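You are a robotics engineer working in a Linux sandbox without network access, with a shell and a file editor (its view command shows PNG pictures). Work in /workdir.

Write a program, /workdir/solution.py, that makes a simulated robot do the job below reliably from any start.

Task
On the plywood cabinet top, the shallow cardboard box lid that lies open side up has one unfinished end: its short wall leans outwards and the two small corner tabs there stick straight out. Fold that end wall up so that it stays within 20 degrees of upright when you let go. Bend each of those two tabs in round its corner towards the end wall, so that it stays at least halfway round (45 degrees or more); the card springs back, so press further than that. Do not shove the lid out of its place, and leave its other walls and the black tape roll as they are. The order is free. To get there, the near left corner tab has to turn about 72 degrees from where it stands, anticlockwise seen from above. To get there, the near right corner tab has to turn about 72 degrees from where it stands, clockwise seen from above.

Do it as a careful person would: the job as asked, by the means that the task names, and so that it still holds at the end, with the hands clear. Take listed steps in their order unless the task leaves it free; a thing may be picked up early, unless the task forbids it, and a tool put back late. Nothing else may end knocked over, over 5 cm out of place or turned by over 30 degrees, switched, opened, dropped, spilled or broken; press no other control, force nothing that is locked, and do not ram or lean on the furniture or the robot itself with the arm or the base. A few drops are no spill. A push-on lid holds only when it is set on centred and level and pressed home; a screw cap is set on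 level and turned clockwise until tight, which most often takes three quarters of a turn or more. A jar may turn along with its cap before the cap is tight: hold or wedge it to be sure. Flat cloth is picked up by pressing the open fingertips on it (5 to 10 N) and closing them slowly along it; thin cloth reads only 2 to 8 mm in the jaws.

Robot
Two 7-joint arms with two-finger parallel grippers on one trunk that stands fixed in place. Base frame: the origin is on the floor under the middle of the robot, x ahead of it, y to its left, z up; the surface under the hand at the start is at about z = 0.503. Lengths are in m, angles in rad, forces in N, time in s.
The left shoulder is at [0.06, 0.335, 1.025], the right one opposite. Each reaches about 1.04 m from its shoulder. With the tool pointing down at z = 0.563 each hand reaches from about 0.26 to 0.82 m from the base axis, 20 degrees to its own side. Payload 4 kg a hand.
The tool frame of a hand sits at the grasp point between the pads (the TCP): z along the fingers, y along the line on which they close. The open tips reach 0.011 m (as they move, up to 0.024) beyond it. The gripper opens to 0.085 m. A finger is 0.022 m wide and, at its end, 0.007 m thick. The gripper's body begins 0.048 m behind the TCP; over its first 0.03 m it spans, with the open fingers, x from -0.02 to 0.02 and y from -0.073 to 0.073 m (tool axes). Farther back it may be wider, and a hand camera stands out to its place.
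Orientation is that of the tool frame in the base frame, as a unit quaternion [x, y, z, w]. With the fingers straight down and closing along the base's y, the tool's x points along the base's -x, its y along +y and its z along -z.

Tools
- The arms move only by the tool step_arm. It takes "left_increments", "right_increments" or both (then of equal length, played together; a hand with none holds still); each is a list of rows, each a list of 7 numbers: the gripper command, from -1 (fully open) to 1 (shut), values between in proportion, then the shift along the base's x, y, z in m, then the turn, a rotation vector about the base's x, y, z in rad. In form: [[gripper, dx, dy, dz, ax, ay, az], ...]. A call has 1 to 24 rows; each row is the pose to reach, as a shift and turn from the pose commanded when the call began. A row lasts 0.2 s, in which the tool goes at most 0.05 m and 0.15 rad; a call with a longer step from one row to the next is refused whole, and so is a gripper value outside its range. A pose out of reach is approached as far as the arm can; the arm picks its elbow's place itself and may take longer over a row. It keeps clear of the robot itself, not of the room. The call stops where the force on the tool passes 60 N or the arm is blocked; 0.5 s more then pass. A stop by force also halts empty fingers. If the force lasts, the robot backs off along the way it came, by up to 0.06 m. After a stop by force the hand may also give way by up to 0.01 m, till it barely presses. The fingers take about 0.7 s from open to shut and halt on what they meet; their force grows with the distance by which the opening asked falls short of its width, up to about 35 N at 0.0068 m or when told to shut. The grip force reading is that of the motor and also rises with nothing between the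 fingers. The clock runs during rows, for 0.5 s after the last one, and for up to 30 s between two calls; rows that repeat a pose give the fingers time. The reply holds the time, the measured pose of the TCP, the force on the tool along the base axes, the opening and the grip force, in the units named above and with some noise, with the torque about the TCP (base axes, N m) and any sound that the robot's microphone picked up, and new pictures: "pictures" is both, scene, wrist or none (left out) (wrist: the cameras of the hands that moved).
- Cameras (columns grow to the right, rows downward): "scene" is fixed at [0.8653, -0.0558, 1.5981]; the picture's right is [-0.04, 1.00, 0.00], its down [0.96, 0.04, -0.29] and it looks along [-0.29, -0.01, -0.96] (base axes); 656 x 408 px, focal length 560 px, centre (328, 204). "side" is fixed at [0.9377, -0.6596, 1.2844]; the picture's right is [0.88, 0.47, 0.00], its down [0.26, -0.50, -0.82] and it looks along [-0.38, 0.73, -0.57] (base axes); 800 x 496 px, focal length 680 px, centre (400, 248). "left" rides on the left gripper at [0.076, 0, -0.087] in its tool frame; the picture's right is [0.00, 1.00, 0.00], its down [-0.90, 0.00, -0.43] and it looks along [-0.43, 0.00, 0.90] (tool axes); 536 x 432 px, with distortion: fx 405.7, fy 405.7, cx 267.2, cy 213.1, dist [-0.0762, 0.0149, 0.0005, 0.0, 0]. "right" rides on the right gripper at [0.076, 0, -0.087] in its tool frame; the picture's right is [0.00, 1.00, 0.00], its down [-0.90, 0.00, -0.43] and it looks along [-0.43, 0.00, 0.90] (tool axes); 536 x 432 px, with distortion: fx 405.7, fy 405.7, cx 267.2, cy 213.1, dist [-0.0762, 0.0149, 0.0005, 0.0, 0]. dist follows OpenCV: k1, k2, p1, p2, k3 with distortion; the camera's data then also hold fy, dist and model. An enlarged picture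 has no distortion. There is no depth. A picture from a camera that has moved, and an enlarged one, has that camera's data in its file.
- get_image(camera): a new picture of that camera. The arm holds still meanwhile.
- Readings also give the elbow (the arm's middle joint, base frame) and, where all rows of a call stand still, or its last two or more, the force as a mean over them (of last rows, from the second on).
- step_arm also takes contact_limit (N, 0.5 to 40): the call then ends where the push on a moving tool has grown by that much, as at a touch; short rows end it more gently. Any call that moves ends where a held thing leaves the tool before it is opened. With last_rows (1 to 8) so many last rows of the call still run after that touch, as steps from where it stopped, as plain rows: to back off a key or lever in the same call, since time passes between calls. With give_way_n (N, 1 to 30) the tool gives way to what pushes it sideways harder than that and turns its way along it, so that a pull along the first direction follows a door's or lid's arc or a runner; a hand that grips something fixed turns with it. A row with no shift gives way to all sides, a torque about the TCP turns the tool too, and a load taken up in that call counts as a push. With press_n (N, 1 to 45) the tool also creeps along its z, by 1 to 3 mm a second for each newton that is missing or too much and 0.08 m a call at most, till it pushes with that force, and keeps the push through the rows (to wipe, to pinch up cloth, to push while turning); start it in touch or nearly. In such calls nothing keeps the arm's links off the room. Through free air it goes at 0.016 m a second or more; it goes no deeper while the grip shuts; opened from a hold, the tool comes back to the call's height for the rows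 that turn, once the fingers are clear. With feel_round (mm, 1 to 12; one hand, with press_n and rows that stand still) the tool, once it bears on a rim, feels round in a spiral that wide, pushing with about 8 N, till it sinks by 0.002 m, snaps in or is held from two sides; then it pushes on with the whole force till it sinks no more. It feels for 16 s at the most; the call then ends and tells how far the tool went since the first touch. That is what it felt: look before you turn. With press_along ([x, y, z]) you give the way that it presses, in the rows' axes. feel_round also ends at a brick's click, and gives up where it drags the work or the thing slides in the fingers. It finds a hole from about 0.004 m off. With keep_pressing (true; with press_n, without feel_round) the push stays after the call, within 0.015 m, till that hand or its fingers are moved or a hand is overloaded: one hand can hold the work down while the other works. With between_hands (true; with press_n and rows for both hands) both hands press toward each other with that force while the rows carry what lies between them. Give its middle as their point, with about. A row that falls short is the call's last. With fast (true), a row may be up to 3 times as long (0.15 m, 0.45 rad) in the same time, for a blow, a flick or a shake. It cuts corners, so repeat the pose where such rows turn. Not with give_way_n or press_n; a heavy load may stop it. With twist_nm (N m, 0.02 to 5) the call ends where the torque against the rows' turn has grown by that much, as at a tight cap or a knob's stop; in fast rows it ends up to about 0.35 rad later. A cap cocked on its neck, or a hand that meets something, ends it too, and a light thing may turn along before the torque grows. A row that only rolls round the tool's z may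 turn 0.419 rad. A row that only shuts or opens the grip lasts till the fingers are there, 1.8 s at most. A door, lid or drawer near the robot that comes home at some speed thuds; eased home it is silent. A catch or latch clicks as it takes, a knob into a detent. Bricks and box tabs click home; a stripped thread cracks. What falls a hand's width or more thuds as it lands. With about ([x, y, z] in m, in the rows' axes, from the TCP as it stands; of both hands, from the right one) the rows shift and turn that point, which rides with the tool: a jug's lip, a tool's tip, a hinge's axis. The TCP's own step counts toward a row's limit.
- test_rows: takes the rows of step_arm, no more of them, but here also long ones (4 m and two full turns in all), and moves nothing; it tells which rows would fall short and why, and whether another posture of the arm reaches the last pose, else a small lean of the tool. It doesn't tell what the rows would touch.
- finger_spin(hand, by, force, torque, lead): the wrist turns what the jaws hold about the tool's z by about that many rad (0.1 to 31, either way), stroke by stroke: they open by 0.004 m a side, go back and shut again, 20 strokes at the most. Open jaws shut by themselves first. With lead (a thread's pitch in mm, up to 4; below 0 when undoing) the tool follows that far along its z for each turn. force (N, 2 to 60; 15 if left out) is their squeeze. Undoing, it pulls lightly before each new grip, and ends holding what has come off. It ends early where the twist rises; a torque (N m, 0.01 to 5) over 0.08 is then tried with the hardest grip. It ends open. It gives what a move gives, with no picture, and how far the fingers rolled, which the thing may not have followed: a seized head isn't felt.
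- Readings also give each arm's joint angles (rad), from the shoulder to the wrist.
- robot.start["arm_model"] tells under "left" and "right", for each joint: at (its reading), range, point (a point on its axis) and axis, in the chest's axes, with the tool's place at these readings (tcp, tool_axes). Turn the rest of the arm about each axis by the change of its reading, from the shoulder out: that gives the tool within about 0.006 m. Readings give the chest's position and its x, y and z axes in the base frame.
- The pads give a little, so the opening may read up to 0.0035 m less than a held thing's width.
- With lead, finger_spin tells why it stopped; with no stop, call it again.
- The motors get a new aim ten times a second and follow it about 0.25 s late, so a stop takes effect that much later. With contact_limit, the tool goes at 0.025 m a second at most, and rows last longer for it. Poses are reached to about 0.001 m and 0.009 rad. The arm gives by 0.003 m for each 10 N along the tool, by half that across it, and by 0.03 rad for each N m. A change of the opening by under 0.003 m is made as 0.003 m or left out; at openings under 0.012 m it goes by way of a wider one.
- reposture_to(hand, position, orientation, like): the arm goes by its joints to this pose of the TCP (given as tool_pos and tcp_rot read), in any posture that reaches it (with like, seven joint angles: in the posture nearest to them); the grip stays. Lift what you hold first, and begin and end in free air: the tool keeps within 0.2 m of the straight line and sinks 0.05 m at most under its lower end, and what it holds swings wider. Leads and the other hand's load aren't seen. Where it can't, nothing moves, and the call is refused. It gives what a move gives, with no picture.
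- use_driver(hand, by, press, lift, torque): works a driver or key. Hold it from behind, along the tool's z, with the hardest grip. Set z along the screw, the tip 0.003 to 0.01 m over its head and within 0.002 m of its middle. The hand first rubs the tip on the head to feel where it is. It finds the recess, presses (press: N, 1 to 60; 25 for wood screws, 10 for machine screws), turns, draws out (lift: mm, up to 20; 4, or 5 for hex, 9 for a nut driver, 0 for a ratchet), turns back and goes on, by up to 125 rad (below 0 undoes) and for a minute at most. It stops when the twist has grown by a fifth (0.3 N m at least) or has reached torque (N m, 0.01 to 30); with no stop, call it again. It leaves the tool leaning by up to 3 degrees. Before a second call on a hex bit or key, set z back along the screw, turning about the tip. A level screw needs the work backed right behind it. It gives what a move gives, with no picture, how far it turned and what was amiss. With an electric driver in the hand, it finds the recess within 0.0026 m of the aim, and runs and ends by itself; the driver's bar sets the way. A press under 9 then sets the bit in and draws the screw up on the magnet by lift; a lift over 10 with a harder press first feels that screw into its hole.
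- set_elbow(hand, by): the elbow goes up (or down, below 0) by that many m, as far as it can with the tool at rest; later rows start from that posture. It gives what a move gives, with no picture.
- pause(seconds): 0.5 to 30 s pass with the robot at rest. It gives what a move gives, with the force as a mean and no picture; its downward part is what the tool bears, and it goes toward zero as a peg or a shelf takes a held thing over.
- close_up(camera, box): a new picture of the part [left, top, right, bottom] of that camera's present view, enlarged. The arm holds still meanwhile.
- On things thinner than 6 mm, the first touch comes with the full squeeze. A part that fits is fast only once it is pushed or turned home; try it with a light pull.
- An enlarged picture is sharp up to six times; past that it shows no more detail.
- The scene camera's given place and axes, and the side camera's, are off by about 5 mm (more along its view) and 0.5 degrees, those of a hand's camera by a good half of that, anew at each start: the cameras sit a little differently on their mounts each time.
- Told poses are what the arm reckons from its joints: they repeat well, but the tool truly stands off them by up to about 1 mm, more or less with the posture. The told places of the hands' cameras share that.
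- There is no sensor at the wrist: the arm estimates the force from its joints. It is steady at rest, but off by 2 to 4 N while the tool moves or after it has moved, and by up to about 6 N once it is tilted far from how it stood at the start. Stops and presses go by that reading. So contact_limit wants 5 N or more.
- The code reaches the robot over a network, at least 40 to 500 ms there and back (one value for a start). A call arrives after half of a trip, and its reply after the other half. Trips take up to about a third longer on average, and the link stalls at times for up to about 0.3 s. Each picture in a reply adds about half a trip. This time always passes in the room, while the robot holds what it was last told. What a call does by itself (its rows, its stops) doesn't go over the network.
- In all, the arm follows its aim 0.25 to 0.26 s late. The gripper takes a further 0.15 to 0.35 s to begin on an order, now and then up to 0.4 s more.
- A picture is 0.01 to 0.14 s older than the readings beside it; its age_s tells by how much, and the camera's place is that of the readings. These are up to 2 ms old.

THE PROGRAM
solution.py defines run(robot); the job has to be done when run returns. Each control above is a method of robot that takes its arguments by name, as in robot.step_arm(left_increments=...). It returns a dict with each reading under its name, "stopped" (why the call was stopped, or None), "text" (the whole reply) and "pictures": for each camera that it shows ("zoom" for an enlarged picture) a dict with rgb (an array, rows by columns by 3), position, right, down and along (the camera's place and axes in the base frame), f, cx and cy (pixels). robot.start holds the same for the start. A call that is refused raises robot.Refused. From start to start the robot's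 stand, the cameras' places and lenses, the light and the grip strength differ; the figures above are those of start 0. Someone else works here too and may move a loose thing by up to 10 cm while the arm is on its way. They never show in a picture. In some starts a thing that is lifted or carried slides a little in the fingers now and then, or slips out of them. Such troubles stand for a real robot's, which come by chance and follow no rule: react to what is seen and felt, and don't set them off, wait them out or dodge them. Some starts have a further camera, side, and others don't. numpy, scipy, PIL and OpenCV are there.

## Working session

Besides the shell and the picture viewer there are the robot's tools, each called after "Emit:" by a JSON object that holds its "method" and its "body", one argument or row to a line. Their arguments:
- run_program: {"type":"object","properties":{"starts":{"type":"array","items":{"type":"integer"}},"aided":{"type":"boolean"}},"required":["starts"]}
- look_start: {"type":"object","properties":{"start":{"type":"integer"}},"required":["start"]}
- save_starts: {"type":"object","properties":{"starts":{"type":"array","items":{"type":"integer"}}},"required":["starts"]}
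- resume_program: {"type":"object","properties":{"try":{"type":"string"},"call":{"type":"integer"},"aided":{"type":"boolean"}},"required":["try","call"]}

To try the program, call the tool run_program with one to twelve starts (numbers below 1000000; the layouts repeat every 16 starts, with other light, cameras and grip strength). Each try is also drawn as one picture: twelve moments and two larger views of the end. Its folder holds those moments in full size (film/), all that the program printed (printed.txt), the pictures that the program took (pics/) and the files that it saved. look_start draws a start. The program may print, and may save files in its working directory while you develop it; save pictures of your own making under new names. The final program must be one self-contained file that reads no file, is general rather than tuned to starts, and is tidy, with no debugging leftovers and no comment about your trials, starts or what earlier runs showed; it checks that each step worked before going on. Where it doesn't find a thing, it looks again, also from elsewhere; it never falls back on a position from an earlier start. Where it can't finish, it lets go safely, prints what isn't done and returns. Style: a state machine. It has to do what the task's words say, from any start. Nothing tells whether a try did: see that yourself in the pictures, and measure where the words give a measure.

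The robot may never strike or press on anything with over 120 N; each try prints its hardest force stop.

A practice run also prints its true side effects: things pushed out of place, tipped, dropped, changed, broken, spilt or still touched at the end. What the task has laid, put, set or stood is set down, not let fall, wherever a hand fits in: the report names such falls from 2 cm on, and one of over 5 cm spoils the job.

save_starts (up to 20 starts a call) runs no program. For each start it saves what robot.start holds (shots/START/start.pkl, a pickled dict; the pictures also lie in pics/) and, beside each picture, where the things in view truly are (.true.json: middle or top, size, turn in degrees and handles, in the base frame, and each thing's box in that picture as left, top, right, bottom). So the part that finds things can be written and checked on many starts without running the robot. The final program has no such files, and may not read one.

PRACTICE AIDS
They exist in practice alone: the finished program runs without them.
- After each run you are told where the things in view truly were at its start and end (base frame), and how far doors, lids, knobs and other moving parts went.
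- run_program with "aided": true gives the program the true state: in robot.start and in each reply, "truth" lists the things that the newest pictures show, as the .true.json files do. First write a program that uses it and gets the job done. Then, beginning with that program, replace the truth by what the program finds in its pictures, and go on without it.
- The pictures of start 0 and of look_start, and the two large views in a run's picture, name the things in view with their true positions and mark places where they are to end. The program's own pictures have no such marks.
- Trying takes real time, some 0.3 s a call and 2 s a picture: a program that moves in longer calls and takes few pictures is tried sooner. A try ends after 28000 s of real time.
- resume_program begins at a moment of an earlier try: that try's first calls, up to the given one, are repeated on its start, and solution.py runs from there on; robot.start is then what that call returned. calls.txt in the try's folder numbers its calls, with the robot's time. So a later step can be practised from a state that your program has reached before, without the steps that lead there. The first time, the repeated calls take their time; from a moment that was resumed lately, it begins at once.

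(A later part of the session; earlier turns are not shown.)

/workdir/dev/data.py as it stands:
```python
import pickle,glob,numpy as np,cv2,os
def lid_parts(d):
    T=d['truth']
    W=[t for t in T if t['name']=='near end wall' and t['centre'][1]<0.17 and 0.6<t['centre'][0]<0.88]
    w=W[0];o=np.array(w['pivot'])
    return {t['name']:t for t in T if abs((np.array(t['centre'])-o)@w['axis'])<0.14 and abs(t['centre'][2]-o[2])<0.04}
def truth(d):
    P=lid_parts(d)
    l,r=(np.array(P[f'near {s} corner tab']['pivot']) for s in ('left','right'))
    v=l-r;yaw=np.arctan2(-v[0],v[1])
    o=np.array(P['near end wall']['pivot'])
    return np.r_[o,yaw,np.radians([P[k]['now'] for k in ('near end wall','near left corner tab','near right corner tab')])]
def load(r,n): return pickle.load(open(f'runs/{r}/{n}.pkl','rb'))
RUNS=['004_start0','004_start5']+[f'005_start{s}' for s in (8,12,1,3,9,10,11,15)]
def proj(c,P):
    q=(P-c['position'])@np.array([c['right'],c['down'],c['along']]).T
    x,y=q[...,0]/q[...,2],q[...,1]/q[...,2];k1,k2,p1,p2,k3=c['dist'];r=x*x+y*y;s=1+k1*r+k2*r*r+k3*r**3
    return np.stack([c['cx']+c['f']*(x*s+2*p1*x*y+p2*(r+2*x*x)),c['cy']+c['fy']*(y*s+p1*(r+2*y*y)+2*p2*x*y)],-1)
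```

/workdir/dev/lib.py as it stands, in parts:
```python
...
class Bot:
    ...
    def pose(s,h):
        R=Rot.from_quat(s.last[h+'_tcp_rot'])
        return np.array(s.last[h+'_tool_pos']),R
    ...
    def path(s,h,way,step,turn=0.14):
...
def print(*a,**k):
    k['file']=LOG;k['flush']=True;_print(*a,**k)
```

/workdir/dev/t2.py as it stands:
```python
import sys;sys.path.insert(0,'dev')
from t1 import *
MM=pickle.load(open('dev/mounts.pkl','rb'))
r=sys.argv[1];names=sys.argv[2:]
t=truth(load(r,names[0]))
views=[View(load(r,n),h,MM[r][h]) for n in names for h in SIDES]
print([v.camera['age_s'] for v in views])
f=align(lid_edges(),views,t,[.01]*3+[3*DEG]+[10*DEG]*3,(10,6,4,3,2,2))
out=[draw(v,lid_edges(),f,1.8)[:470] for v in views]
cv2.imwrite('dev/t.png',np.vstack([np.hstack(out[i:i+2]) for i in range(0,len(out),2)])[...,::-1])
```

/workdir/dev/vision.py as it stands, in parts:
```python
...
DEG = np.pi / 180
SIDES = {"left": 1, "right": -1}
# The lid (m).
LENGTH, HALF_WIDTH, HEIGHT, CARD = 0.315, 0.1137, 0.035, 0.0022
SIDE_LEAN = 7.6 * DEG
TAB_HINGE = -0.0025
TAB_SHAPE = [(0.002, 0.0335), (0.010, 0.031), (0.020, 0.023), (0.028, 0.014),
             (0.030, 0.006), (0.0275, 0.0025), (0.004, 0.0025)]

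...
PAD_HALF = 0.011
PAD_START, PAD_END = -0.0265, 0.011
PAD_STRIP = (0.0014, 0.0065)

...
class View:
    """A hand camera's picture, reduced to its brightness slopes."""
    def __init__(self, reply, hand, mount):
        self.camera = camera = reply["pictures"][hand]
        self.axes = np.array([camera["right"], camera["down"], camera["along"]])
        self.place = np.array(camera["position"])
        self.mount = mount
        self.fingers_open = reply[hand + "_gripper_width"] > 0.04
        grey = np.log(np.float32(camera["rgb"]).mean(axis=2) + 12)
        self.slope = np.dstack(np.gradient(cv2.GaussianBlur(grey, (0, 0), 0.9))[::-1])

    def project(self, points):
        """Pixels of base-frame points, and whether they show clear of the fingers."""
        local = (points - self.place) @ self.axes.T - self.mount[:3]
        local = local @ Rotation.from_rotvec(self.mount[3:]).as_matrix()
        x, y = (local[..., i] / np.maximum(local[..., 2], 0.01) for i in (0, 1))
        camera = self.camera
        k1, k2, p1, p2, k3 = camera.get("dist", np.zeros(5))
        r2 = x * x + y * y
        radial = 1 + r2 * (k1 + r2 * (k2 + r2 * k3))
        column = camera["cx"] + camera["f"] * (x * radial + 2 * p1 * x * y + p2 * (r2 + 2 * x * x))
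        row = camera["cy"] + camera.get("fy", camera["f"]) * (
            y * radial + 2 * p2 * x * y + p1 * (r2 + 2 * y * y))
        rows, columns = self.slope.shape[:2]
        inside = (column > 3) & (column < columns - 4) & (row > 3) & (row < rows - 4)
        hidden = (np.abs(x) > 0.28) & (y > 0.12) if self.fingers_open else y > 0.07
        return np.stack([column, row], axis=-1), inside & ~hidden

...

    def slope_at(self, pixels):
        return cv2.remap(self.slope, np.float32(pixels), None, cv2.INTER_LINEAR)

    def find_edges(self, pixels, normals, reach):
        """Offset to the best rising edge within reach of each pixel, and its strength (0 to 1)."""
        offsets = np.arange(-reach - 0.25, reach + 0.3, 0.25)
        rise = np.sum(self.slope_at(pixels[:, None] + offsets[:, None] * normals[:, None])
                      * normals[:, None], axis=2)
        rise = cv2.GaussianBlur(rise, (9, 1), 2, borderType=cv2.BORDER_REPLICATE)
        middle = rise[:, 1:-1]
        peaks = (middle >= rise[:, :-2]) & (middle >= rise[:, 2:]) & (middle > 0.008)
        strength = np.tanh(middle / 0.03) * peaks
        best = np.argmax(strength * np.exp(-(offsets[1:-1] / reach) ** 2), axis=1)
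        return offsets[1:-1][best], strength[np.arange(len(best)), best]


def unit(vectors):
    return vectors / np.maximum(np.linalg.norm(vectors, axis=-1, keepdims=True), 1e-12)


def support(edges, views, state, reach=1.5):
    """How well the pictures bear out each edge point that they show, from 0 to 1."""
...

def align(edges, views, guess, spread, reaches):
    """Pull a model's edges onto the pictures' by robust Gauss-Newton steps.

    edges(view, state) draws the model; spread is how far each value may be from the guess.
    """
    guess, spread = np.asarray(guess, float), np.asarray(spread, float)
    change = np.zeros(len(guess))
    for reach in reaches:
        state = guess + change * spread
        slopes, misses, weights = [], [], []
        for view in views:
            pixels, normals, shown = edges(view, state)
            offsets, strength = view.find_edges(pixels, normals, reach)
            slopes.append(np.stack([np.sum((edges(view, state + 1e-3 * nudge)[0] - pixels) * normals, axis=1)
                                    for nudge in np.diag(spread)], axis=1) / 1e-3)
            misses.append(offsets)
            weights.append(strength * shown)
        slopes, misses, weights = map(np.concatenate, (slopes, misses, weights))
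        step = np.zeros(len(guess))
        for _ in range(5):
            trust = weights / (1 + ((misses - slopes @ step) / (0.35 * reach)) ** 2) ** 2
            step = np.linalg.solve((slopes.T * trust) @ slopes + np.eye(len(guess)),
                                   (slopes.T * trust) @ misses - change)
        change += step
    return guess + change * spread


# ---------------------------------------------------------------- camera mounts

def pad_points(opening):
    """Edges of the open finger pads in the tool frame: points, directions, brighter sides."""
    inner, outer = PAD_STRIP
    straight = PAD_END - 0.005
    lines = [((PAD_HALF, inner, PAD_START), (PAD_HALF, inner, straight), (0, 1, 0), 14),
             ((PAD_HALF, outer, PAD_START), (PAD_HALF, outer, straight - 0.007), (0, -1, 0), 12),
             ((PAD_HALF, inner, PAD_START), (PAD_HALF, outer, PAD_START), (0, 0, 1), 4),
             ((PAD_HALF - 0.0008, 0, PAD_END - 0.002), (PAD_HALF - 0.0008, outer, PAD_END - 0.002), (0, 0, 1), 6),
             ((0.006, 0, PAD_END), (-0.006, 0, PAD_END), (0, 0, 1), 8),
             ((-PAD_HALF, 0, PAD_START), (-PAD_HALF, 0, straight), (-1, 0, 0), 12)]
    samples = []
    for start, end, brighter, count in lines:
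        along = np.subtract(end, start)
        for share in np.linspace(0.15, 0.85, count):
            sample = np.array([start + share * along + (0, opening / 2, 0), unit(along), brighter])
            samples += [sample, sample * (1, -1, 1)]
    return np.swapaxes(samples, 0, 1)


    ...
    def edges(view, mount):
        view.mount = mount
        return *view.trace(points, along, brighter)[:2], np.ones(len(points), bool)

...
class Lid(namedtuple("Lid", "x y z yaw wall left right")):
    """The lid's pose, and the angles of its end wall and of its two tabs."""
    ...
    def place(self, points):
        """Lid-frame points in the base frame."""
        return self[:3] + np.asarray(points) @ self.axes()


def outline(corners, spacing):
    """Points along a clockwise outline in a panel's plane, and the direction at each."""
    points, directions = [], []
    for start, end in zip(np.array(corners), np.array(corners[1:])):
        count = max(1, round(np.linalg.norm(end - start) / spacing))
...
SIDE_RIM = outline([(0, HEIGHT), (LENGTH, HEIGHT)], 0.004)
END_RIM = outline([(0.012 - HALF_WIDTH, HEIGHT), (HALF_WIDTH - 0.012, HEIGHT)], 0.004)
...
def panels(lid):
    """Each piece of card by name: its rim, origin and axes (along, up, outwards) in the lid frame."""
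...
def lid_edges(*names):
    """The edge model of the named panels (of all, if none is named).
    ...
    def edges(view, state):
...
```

View /workdir/dev/t.png

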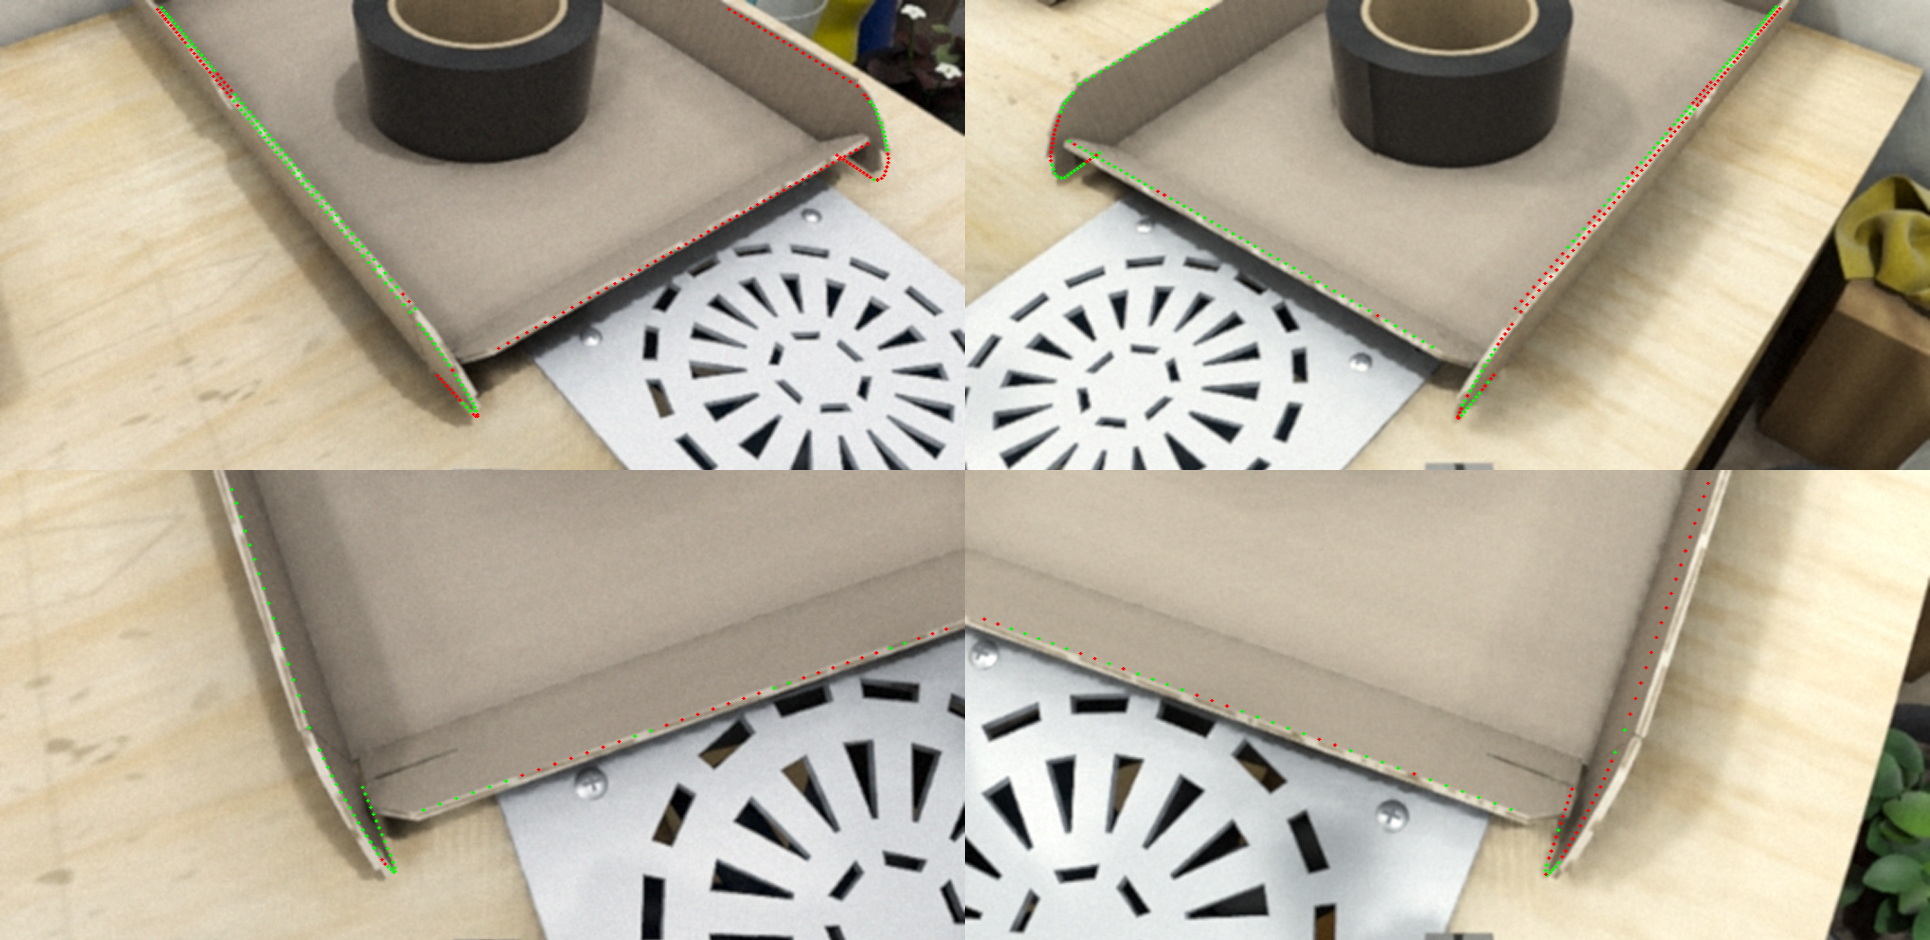

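```bash
cd /workdir && python3 - <<'E'
s=open('dev/vision.py').read()
a=s.index('def align(');b=s.index('# ---------------------------------------------------------------- camera mounts')
s=s[:a]+'''def align(edges, views, guess, spread, reaches, slack=0.0):
    """Pull a model's edges onto the pictures' by robust Gauss-Newton steps.

    edges(view, state) draws the model, and spread is how far each value may be from
    the guess. The first three values are a position, on which the views may disagree
    by about slack; each view keeps its own share of that as its drift.
    """
    guess, spread = np.asarray(guess, float), np.asarray(spread, float)
    size = len(guess)
    change = np.zeros(size + 3 * len(views))

    def apply():
        for view, drift in zip(views, change[size:].reshape(-1, 3)):
            view.drift = drift * slack
        return guess + change[:size] * spread

    for reach in reaches:
        state = apply()
        slopes, misses, weights = [], [], []
        for index, view in enumerate(views):
            pixels, normals, shown = edges(view, state)
            offsets, strength = view.find_edges(pixels, normals, reach)
            slope = np.zeros((len(pixels), len(change)))
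            for column, nudge in enumerate(np.diag(spread)):
                slope[:, column] = np.sum((edges(view, state + 1e-3 * nudge)[0] - pixels) * normals, axis=1) / 1e-3
            slope[:, size + 3 * index:][:, :3] = slope[:, :3] * slack / spread[:3]
            slopes.append(slope)
            misses.append(offsets)
            weights.append(strength * shown)
        slopes, misses, weights = map(np.concatenate, (slopes, misses, weights))
        step = np.zeros(len(change))
        for _ in range(5):
            trust = weights / (1 + ((misses - slopes @ step) / (0.5 * reach)) ** 2) ** 2
            step = np.linalg.solve((slopes.T * trust) @ slopes + np.eye(len(change)),
                                   (slopes.T * trust) @ misses - change)
        change += step
    return apply()


'''+s[b:]
s=s.replace("        self.mount = mount\n","        self.mount = mount\n        self.drift = np.zeros(3)\n")
s=s.replace("local = (points - self.place)","local = (points + self.drift - self.place)")
s=s.replace("(PAD_HALF - 0.0008, 0, PAD_END - 0.002), (PAD_HALF - 0.0008, outer, PAD_END - 0.002)","(PAD_HALF - 0.0015, 0, PAD_END - 0.0012), (PAD_HALF - 0.0015, outer, PAD_END - 0.0012)")
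open('dev/vision.py','w').write(s)
E
sed -i 's/(10,6,4,3,2,2))/(10,6,4,3,2,2),0.0005)/' dev/t1.py dev/t2.py; python3 dev/t1.py | tail -29 | head -18
cat > dev/geo.py <<'E'
import sys;sys.path.insert(0,'dev')
from t1 import *
MM=pickle.load(open('dev/mounts.pkl','rb'))
# joint linear solve for geometry with per-view drift, angles at truth
TS=np.array(V.TAB_SHAPE)
g0=np.r_[V.LENGTH,V.HALF_WIDTH,V.HEIGHT,V.HEIGHT,V.CARD,V.TAB_HINGE,0,0,0,TS.ravel()]
names='len halfw hside hend card hinge mx my mz'.split()
n_side,n_end=len(V.SIDE_RIM[0]),len(V.END_RIM[0])
cnt=[max(1,round(np.linalg.norm(b-a)/.002)) for a,b in zip(TS,TS[1:])]
def outl(C,cnt):
    C=np.array(C)
    return np.array([a+(b-a)*(i+.5)/n for a,b,n in zip(C,C[1:],cnt) for i in range(n)]),np.array([unit(b-a) for a,b,n in zip(C,C[1:],cnt) for i in range(n)])
def setg(g):
    V.LENGTH,V.HALF_WIDTH,V.CARD,V.TAB_HINGE=g[0],g[1],g[4],g[5]
    V.SIDE_RIM=outl([(0,g[2]),(.315,g[2])],[n_side]);V.END_RIM=outl([(-.1017,g[3]),(.1017,g[3])],[n_end]);V.TAB_RIM=outl(g[9:].reshape(-1,2),cnt)
data=[]
for r in RUNS:
    for n in ('v0','v1','v2','v3','v6','va','vb'):
        d=load(r,n)
        for h in SIDES: data.append((View(d,h,MM[r][h]),truth(d),MM[r][h]))
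g=g0.copy();e=lid_edges();sg=np.r_[3,.5,1,1,.5,.3,1,1,1,[.5]*len(TS)*2]*1e-3
for it in range(4):
    H=np.diag(1/sg**2);b=-(g-g0)/sg**2;sup=[];D=[]
    for v,t,m in data:
        def E(g,t):
            setg(g);v.mount=m+np.r_[g[6:9],0,0,0];return e(v,t)
        E(g,t);sp=np.r_[[.001]*3,.3*DEG,[1e-5]*3]
        f=align(e,[v],t,sp*.5,(8,5,3,2));D.append(f-t)
        px,n,ok=E(g,f);o,s=v.find_edges(px,n,2.5);sup.append(support(e,[v],f).mean())
        w=s*ok/(1+(o/1.2)**2)**2*.3
        J=np.stack([((E(g+1e-5*k,f)[0]-px)*n).sum(1)/1e-5 for k in np.eye(len(g))],1)
        K=np.stack([((E(g,f+1e-5*k)[0]-px)*n).sum(1)/1e-5 for k in np.eye(7)[:4]],1)
        C=np.linalg.inv((K.T*w)@K+np.diag(1/sp[:4]**2));B=(J.T*w)@K
        H+=(J.T*w)@J-B@C@B.T;b+=(J.T*w)@o-B@C@((K.T*w)@o-(f-t)[:4]/sp[:4]**2)
    g=g+np.linalg.solve(H,b)
    print(np.mean(sup).round(3),dict(zip(names,(g[:9]*1e3).round(2).tolist())),g[9:]*1e3,'drift',np.mean(D,0)[:3]*1e3,np.std(D,0)[:3]*1e3)
E
python3 dev/geo.py
```

```text
mount mean [ 0.7 -0.4  0.7  0.7  0.3  0.2] sd [2.  2.  2.8 0.7 1.1 2. ]
[-0.1 -0.1 -0.1 -0.1 -0.1 -0.1 -0.1 -0.1 -0.1 -0.1 -0.1 -0.1 -0.1 -0.1]
[-0.  -0.  -0.  -0.1 -0.  -0.1 -0.1  0.  -0.1 -0.1 -0.1 -0.1]
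[ 0.2 -0.2 -0.7  0. ]
[-0.4 -0.7 -1.4 -0.2  0.1 -0.1]
[ 0.1 -0.   0.1  0.2  0.2  0.1  0.1  0.2]
[-0.  -0.1 -0.1 -0.1 -0.2 -0.1 -0.2 -0.2 -0.2 -0.2 -0.2 -0.2]
[[-0.9  0.6  1.7  0.1  2.7 -0.5 -0.3 85.1]
 [-0.9 -0.4 -1.2  0.   3.7 -0.3  0.  81.3]
 [-0.9  0.2 -0.4  0.   2.6 -0.8 -0.5 83.9]
 [-1.6  0.2  0.5  0.2  3.1 -0.3  0.  80.4]
 [-1.5 -0.1 -0.1 -0.   3.5 -0.3 -0.2 82.9]
 [-1.8  0.3  0.3 -0.2  3.7 -0.2  0.2 81.5]
 [-1.6  0.3  0.8  0.1  3.5 -0.3  0.3 82.9]
 [-1.7  0.1  1.4  0.1  2.7 -0.3 -0.3 83.2]
 [-3.3 -0.8 -0.2 -0.1  4.2 -0.2  0.9 81.1]
 [-1.1  0.5  0.8 -0.1  2.7 -0.5 -0.4 83.1]]
[-1.5  0.1  0.4  0.   3.2 -0.4 -0.  82.5] [0.7 0.4 0.8 0.1 0.5 0.2 0.4 1.4]
0.85 {'len': 314.63, 'halfw': 113.99, 'hside': 34.35, 'hend': 34.78, 'card': 2.62, 'hinge': -2.34, 'mx': 0.11, 'my': 0.14, 'mz': 0.39} [ 1.9 33.2 10.1 31.1 20.7 23.4 27.5 14.8 30.5  5.6 27.9  2.6  4.   2.4] drift [0.2 0.1 0.1] [0.6 0.7 0.5]
0.858 {'len': 314.52, 'halfw': 114.04, 'hside': 34.18, 'hend': 34.59, 'card': 2.69, 'hinge': -2.35, 'mx': 0.12, 'my': 0.16, 'mz': 0.55} [ 1.9 33.1 10.  31.1 20.8 23.5 27.8 15.  30.5  5.5 28.   2.5  4.   2.5] drift [ 0.  -0.   0.1] [0.6 0.6 0.5]
0.857 {'len': 314.43, 'halfw': 114.06, 'hside': 34.11, 'hend': 34.52, 'card': 2.7, 'hinge': -2.35, 'mx': 0.12, 'my': 0.17, 'mz': 0.61} [ 1.9 33.1 10.  31.1 20.7 23.5 27.9 15.1 30.5  5.5 28.   2.4  4.   2.6] drift [ 0. -0.  0.] [0.6 0.6 0.5]
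0.857 {'len': 314.4, 'halfw': 114.06, 'hside': 34.09, 'hend': 34.48, 'card': 2.7, 'hinge': -2.36, 'mx': 0.12, 'my': 0.18, 'mz': 0.62} [ 1.9 33.1 10.  31.  20.7 23.5 28.  15.2 30.5  5.5 28.   2.4  4.   2.6] drift [ 0. -0.  0.] [0.6 0.6 0.5]
```

```bash
cd /workdir && python3 - <<'E'
s=open('dev/vision.py').read()
s=s.replace("0.315, 0.1137, 0.035, 0.0022","0.3145, 0.114, 0.0343, 0.0026").replace("TAB_HINGE = -0.0025","TAB_HINGE = -0.0024")
s=s.replace("""[(0.002, 0.0335), (0.010, 0.031), (0.020, 0.023), (0.028, 0.014),
             (0.030, 0.006), (0.0275, 0.0025), (0.004, 0.0025)]""","""[(0.002, 0.033), (0.010, 0.031), (0.0207, 0.0235), (0.028, 0.015),
             (0.0305, 0.0055), (0.028, 0.0025), (0.004, 0.0025)]""")
s=s.replace("PAD_STRIP = (0.0014, 0.0065)","PAD_FACE, PAD_STRIP = -0.0003, (0.0011, 0.0062)")
s=s.replace("""((0.006, 0, PAD_END), (-0.006, 0, PAD_END), (0, 0, 1), 8),
             ((-PAD_HALF, 0, PAD_START), (-PAD_HALF, 0, straight)""","""((0.006, PAD_FACE, PAD_END), (-0.006, PAD_FACE, PAD_END), (0, 0, 1), 8),
             ((-PAD_HALF, PAD_FACE, PAD_START), (-PAD_HALF, PAD_FACE, straight)""")
s+='''

def best_angle(views, lid, flap):
    """The angle of the end wall or a tab that the pictures bear out best, and its score."""
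    edges = lid_edges(flap)
    angles = np.arange(15, 130, 3) * DEG if flap == "wall" else np.arange(-20, 101, 4) * DEG
    scores = [support(edges, views, lid._replace(**{flap: angle}), 3).sum() for angle in angles]
    return angles[np.argmax(scores)], max(scores)


def measure(views, lid):
    """Fit the lid near a known pose, with the angles of its flaps found afresh."""
    spread = [0.005] * 3 + [2 * DEG] + [5 * DEG] * 3
    lid = Lid(*align(lid_edges("left wall", "right wall", "far wall"), views, lid, spread, (14, 8, 5, 3), VIEW_SLACK))
    options = []
    for slide in np.arange(-0.009, 0.010, 0.003):
        slid = Lid(*lid.place([slide, 0, 0]), *lid[3:])
        (left, left_score), (right, right_score) = (best_angle(views, slid, tab) for tab in SIDES)
        options.append((left_score + right_score, slid._replace(left=left, right=right)))
    lid = max(options)[1]
    lid = lid._replace(wall=best_angle(views, lid, "wall")[0])
    return Lid(*align(lid_edges(), views, lid, spread, (5, 4, 3, 2, 2), VIEW_SLACK))


def weakest_support(views, lid, names):
    """The mean support of the least well seen of the named panels."""
    found = [support(lid_edges(name), views, lid, 2) for name in names]
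    return min(strengths.sum() / max(len(strengths), 20) for strengths in found)


def rim_pattern(lid, cell, size):
    """The lid's rim from above as a picture of outward directions, centred on its middle."""
    pattern = np.zeros((2 * size + 1, 2 * size + 1, 2), np.float32)
    for name, ((spots, _), origin, axes) in panels(lid).items():
        if name.endswith("wall"):
            points = (origin + spots @ axes[:2] - (LENGTH / 2, 0, 0)) @ lid.axes()
            rows, columns = np.rint(points[:, :2] / cell).astype(int).T + size
            pattern[rows, columns] = unit((axes[2] @ lid.axes())[:2])
    return pattern


def likely_lids(views, wall, count=4, cell=0.005):
    """The best distinct matches of the lid's rim anywhere within the arms' reach."""
    size = int(0.75 * LENGTH / cell)
    shapes = [Lid(0, 0, 0, yaw, wall, 0, 0) for yaw in np.arange(-36, 37, 3) * DEG]
    patterns = [rim_pattern(shape, cell, size) for shape in shapes]
    grid = np.dstack(np.mgrid[0.4:1.35:cell, -0.6:0.6:cell, 0:1][..., 0])
    matches = []
    for height in np.arange(0.55, 0.9, 0.012):
        grid[..., 2] = height
        field = np.zeros((*grid.shape[:2], 2), np.float32)
        for view in views:
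            field += view.slopes_on(grid)
        for shape, pattern in zip(shapes, patterns):
            _, score, _, (column, row) = cv2.minMaxLoc(cv2.matchTemplate(field, pattern, cv2.TM_CCORR))
            crease = grid[row + size, column + size] - shape.place([LENGTH / 2, 0, HEIGHT])
            matches.append((score, Lid(*crease, *shape[3:])))
    distinct = []
    for _, lid in sorted(matches, reverse=True):
        if len(distinct) < count and all(lid.distance(other) > 0.025 for other in distinct):
            distinct.append(lid)
    return distinct


def find_lid(views, wall):
    """The lid in pictures from afar, or None."""
    fits = []
    for guess in likely_lids(views, wall):
        lid = measure(views, guess)
        if weakest_support(views, lid, NEAR_PANELS) > SEEN:
            fits.append((support(lid_edges(), views, lid).sum(), lid))
    return max(fits)[1] if fits else None
'''
s=s.replace('''        return self[:3] + np.asarray(points) @ self.axes()
''','''        return self[:3] + np.asarray(points) @ self.axes()

    def distance(self, other):
        """How far the near corners lie from those of another pose."""
        corners = [(0, HALF_WIDTH, 0), (0, -HALF_WIDTH, 0)]
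        return np.linalg.norm(self.place(corners) - other.place(corners), axis=1).max()
''')
s=s.replace('''        grey = np.log(np.float32(camera["rgb"]).mean(axis=2) + 12)
        self.slope = np.dstack(np.gradient(cv2.GaussianBlur(grey, (0, 0), 0.9))[::-1])
''','''        self.grey = cv2.GaussianBlur(np.log(np.float32(camera["rgb"]).mean(axis=2) + 12), (0, 0), 0.9)
        self.slope = np.dstack(np.gradient(self.grey)[::-1])
''')
s=s.replace('''    def slope_at(self, pixels):
        return cv2.remap(self.slope, np.float32(pixels), None, cv2.INTER_LINEAR)
''','''    def slopes_on(self, grid):
        """Brightness slopes, capped at length 1, of the picture laid onto a grid of points."""
        pixels, shown = self.project(grid)
        slopes = np.dstack(np.gradient(cv2.GaussianBlur(sample(self.grey, pixels), (0, 0), 0.7)))
        return slopes * shown[..., None] / (np.linalg.norm(slopes, axis=2, keepdims=True) + 0.06)
''')
s=s.replace('''        rise = np.sum(self.slope_at(pixels[:, None] + offsets[:, None] * normals[:, None])
                      * normals[:, None], axis=2)
''','''        across = pixels[:, None] + offsets[:, None] * normals[:, None]
        rise = np.sum(sample(self.slope, across) * normals[:, None], axis=2)
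''')
s=s.replace('''def unit(vectors):''','''def sample(picture, pixels):
    return cv2.remap(picture, np.float32(np.clip(pixels, -1, 1e4)), None, cv2.INTER_LINEAR,
                     borderMode=cv2.BORDER_REPLICATE)


def unit(vectors):''')
s=s.replace("sample = np.array([start + share","edge = np.array([start + share").replace("[sample, sample * (1, -1, 1)]","[edge, edge * (1, -1, 1)]")
s=s.replace('''PAD_FACE, PAD_STRIP = -0.0003, (0.0011, 0.0062)
''','''PAD_FACE, PAD_STRIP = -0.0003, (0.0011, 0.0062)

# Seeing.
VIEW_SLACK = 0.0005
SEEN = 0.4
NEAR_PANELS = ("wall", "left wall", "right wall", "left", "right")
''')
open('dev/vision.py','w').write(s)
E
python3 dev/t1.py | tail -22 | head -11
cat > dev/t3.py <<'E'
import sys;sys.path.insert(0,'dev')
from t1 import *
MM=pickle.load(open('dev/mounts.pkl','rb'))
def err(f,t): f=np.array(f);return np.r_[(f-t)[:3]*1e3,(f-t)[3:]/DEG]
def sups(views,f): return [int(100*weakest_support(views,f,[n])) for n in NEAR_PANELS]
for r in RUNS:
    vs=lambda *N:[View(load(r,n),h,MM[r][h]) for n in N for h in SIDES]
    views=vs('v0');t=truth(load(r,'v0'));t0=time.time()
    C=likely_lids(views,45*DEG);t1=time.time()
    o=[]
    for c in C:
        f=measure(views,c);o.append((int(f.distance(Lid(*t))*1e3),int(support(lid_edges(),views,f).sum()),min(sups(views,f))))
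    print(r,'cands',o,round(t1-t0,1),round(time.time()-t1,1))
    f=measure(views,C[0])
    for N in (('v1','v3'),('v6',),('v9right','vb')):
        views=vs(*N);f=measure(views,f);print('    ',N,err(f,truth(load(r,N[0]))),sups(views,f))
E
python3 dev/t3.py
```

```text
[[ 0.2  0.5  1.5  0.1  0.  -0.2 -0.1 85.7]
 [ 0.5 -0.4 -1.3  0.   0.5  0.   0.2 83.8]
 [ 0.1  0.3 -1.   0.   0.2 -0.5 -0.1 84.5]
 [-0.3  0.3  0.2  0.2  0.3  0.1  0.4 81.4]
 [-0.1 -0.  -0.6 -0.   0.7  0.2  0.2 84.6]
 [-0.3  0.4 -0.2 -0.2  0.5  0.2  0.3 83. ]
 [-0.2  0.2  0.6  0.2  0.2  0.   0.4 84.6]
 [-0.5 -0.   1.3  0.1 -0.1  0.2  0.2 84.8]
 [-1.7 -0.8 -0.4 -0.1  0.6  0.1  0.9 84. ]
 [ 0.1  0.5  0.4 -0.  -0.2 -0.2 -0.1 84.2]]
[-0.2  0.1  0.1  0.   0.3 -0.   0.2 84.1] [0.6 0.4 0.9 0.1 0.3 0.2 0.3 1.1]
004_start0 cands [(177, 291, 32), (195, 285, 36), (124, 281, 34), (124, 283, 9)] 2.0 1.7
     ('v1', 'v3') [  25.2  -29.1 -175.5    0.1   29.3   52.4   56.5] [28, 22, 9, 25, 23]
     ('v6',) [  24.5  -30.4 -168.    -0.    38.3   48.1   29.4] [39, 3, 21, 15, 28]
     ('v9right', 'vb') [  35.8  -32.1 -171.2   -0.2   12.4   37.2   33.8] [61, 3, 18, 44, 28]
004_start5 cands [(232, 227, 18), (258, 207, 12), (200, 244, 16), (190, 154, 25)] 1.9 1.4
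     ('v1', 'v3') [ 121.1  -58.  -162.4    2.   -17.2    0.3   20.2] [9, 21, 12, 23, 5]
     ('v6',) [ 110.6  -55.7 -160.7    0.1  -71.8  -20.3   15. ] [84, 0, 22, 8, 21]
     ('v9right', 'vb') [  99.2  -53.9 -164.1   -0.2  -48.    -6.1  -36. ] [42, 2, 21, 16, 14]
005_start8 cands [(202, 221, 12), (6, 419, 51), (157, 168, 22), (308, 192, 0)] 1.9 1.5
     ('v1', 'v3') [  14.7   11.2 -196.     0.    54.2   10.5   77.8] [34, 21, 10, 16, 24]
     ('v6',) [  24.7   13.7 -189.8   -0.4  -47.5   -5.9   42.1] [16, 44, 2, 35, 16]
     ('v9right', 'vb') [  32.2   15.4 -181.    -0.1   30.2   20.7   -5.8] [45, 53, 4, 17, 22]
005_start12 cands [(357, 215, 0), (189, 193, 25), (22, 440, 67), (148, 311, 21)] 1.7 1.3
     ('v1', 'v3') [-138.1 -320.1  -40.    -1.1  -27.1  -23.   -23. ] [0, 58, 0, 0, 0]
     ('v6',) [-129.3 -318.4  -40.    -1.8  -74.4  -23.   -23. ] [0, 47, 0, 0, 0]
     ('v9right', 'vb') [-115.  -315.9  -35.7   -1.8  -73.6  -79.4  -79.9] [0, 48, 0, 0, 0]
005_start1 cands [(192, 193, 30), (171, 192, 26), (22, 447, 49), (313, 206, 0)] 1.7 1.2
     ('v1', 'v3') [ -16.3  -12.6 -181.7    1.3   81.5   23.3   27. ] [16, 3, 22, 15, 25]
     ('v6',) [ -24.3  -11.9 -176.2   -0.     8.   -18.7  -22.6] [8, 3, 41, 41, 44]
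     ('v9right', 'vb') [ -29.7  -16.1 -176.9    0.    35.7  -23.7   -7.3] [9, 4, 35, 43, 26]
005_start3 cands [(192, 300, 27), (157, 377, 44), (215, 281, 23), (185, 287, 10)] 1.7 1.3
     ('v1', 'v3') [  16.5   -6.6 -186.2   -0.2   44.5   93.9   94.5] [40, 5, 25, 52, 33]
     ('v6',) [  24.6   -5.7 -177.6    0.1   42.7   45.8   -1.2] [30, 3, 45, 10, 40]
     ('v9right', 'vb') [  36.7   -6.9 -177.    -0.1   18.3   43.5   12.9] [46, 4, 57, 31, 40]
005_start9 cands [(202, 180, 24), (147, 328, 30), (175, 286, 31), (20, 289, 45)] 1.7 1.4
     ('v1', 'v3') [  32.3  -64.1 -187.8    2.8   79.2   18.3   28.7] [20, 17, 7, 35, 20]
     ('v6',) [  43.2  -65.2 -183.8   -1.4   -8.9   46.5   26.5] [42, 3, 42, 16, 21]
     ('v9right', 'vb') [  53.5  -60.9 -190.8    0.2  -12.8   42.9   39. ] [58, 3, 34, 55, 38]
005_start10 cands [(190, 188, 22), (26, 446, 40), (178, 233, 15), (211, 236, 21)] 1.9 1.4
     ('v1', 'v3') [  -8.7  -27.  -186.8   -0.    91.8  -14.6   35.6] [32, 19, 22, 21, 23]
     ('v6',) [ -10.5  -23.7 -176.9    0.3   18.2    1.3   52.6] [13, 2, 50, 33, 19]
     ('v9right', 'vb') [ -16.9  -17.1 -180.9    0.4   31.8  -48.5  -26.7] [12, 3, 35, 20, 22]
005_start11 cands [(204, 253, 22), (179, 225, 22), (23, 466, 18), (233, 251, 16)] 1.8 1.5
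     ('v1', 'v3') [ 126.5  -11.6 -129.1   -0.1   76.6   17.4  -20.9] [4, 32, 33, 7, 16]
     ('v6',) [ 119.2  -13.  -127.7   -0.6    4.4   16.3  -13.2] [1, 0, 84, 7, 31]
     ('v9right', 'vb') [ 121.3   -9.8 -122.7   -0.    -2.5  -33.7  -65.4] [7, 3, 88, 5, 28]
005_start15 cands [(179, 197, 22), (3, 442, 73), (197, 157, 30), (161, 182, 29)] 2.0 1.5
     ('v1', 'v3') [  14.   -17.4 -166.2   -0.1   45.7   96.3   96.8] [35, 23, 26, 54, 33]
     ('v6',) [   3.9  -14.9 -162.    -0.3   -9.   100.4   90.5] [21, 1, 54, 27, 16]
     ('v9right', 'vb') [   9.5  -10.3 -159.1   -0.7   32.7   41.1  -28.6] [28, 4, 41, 10, 11]
```

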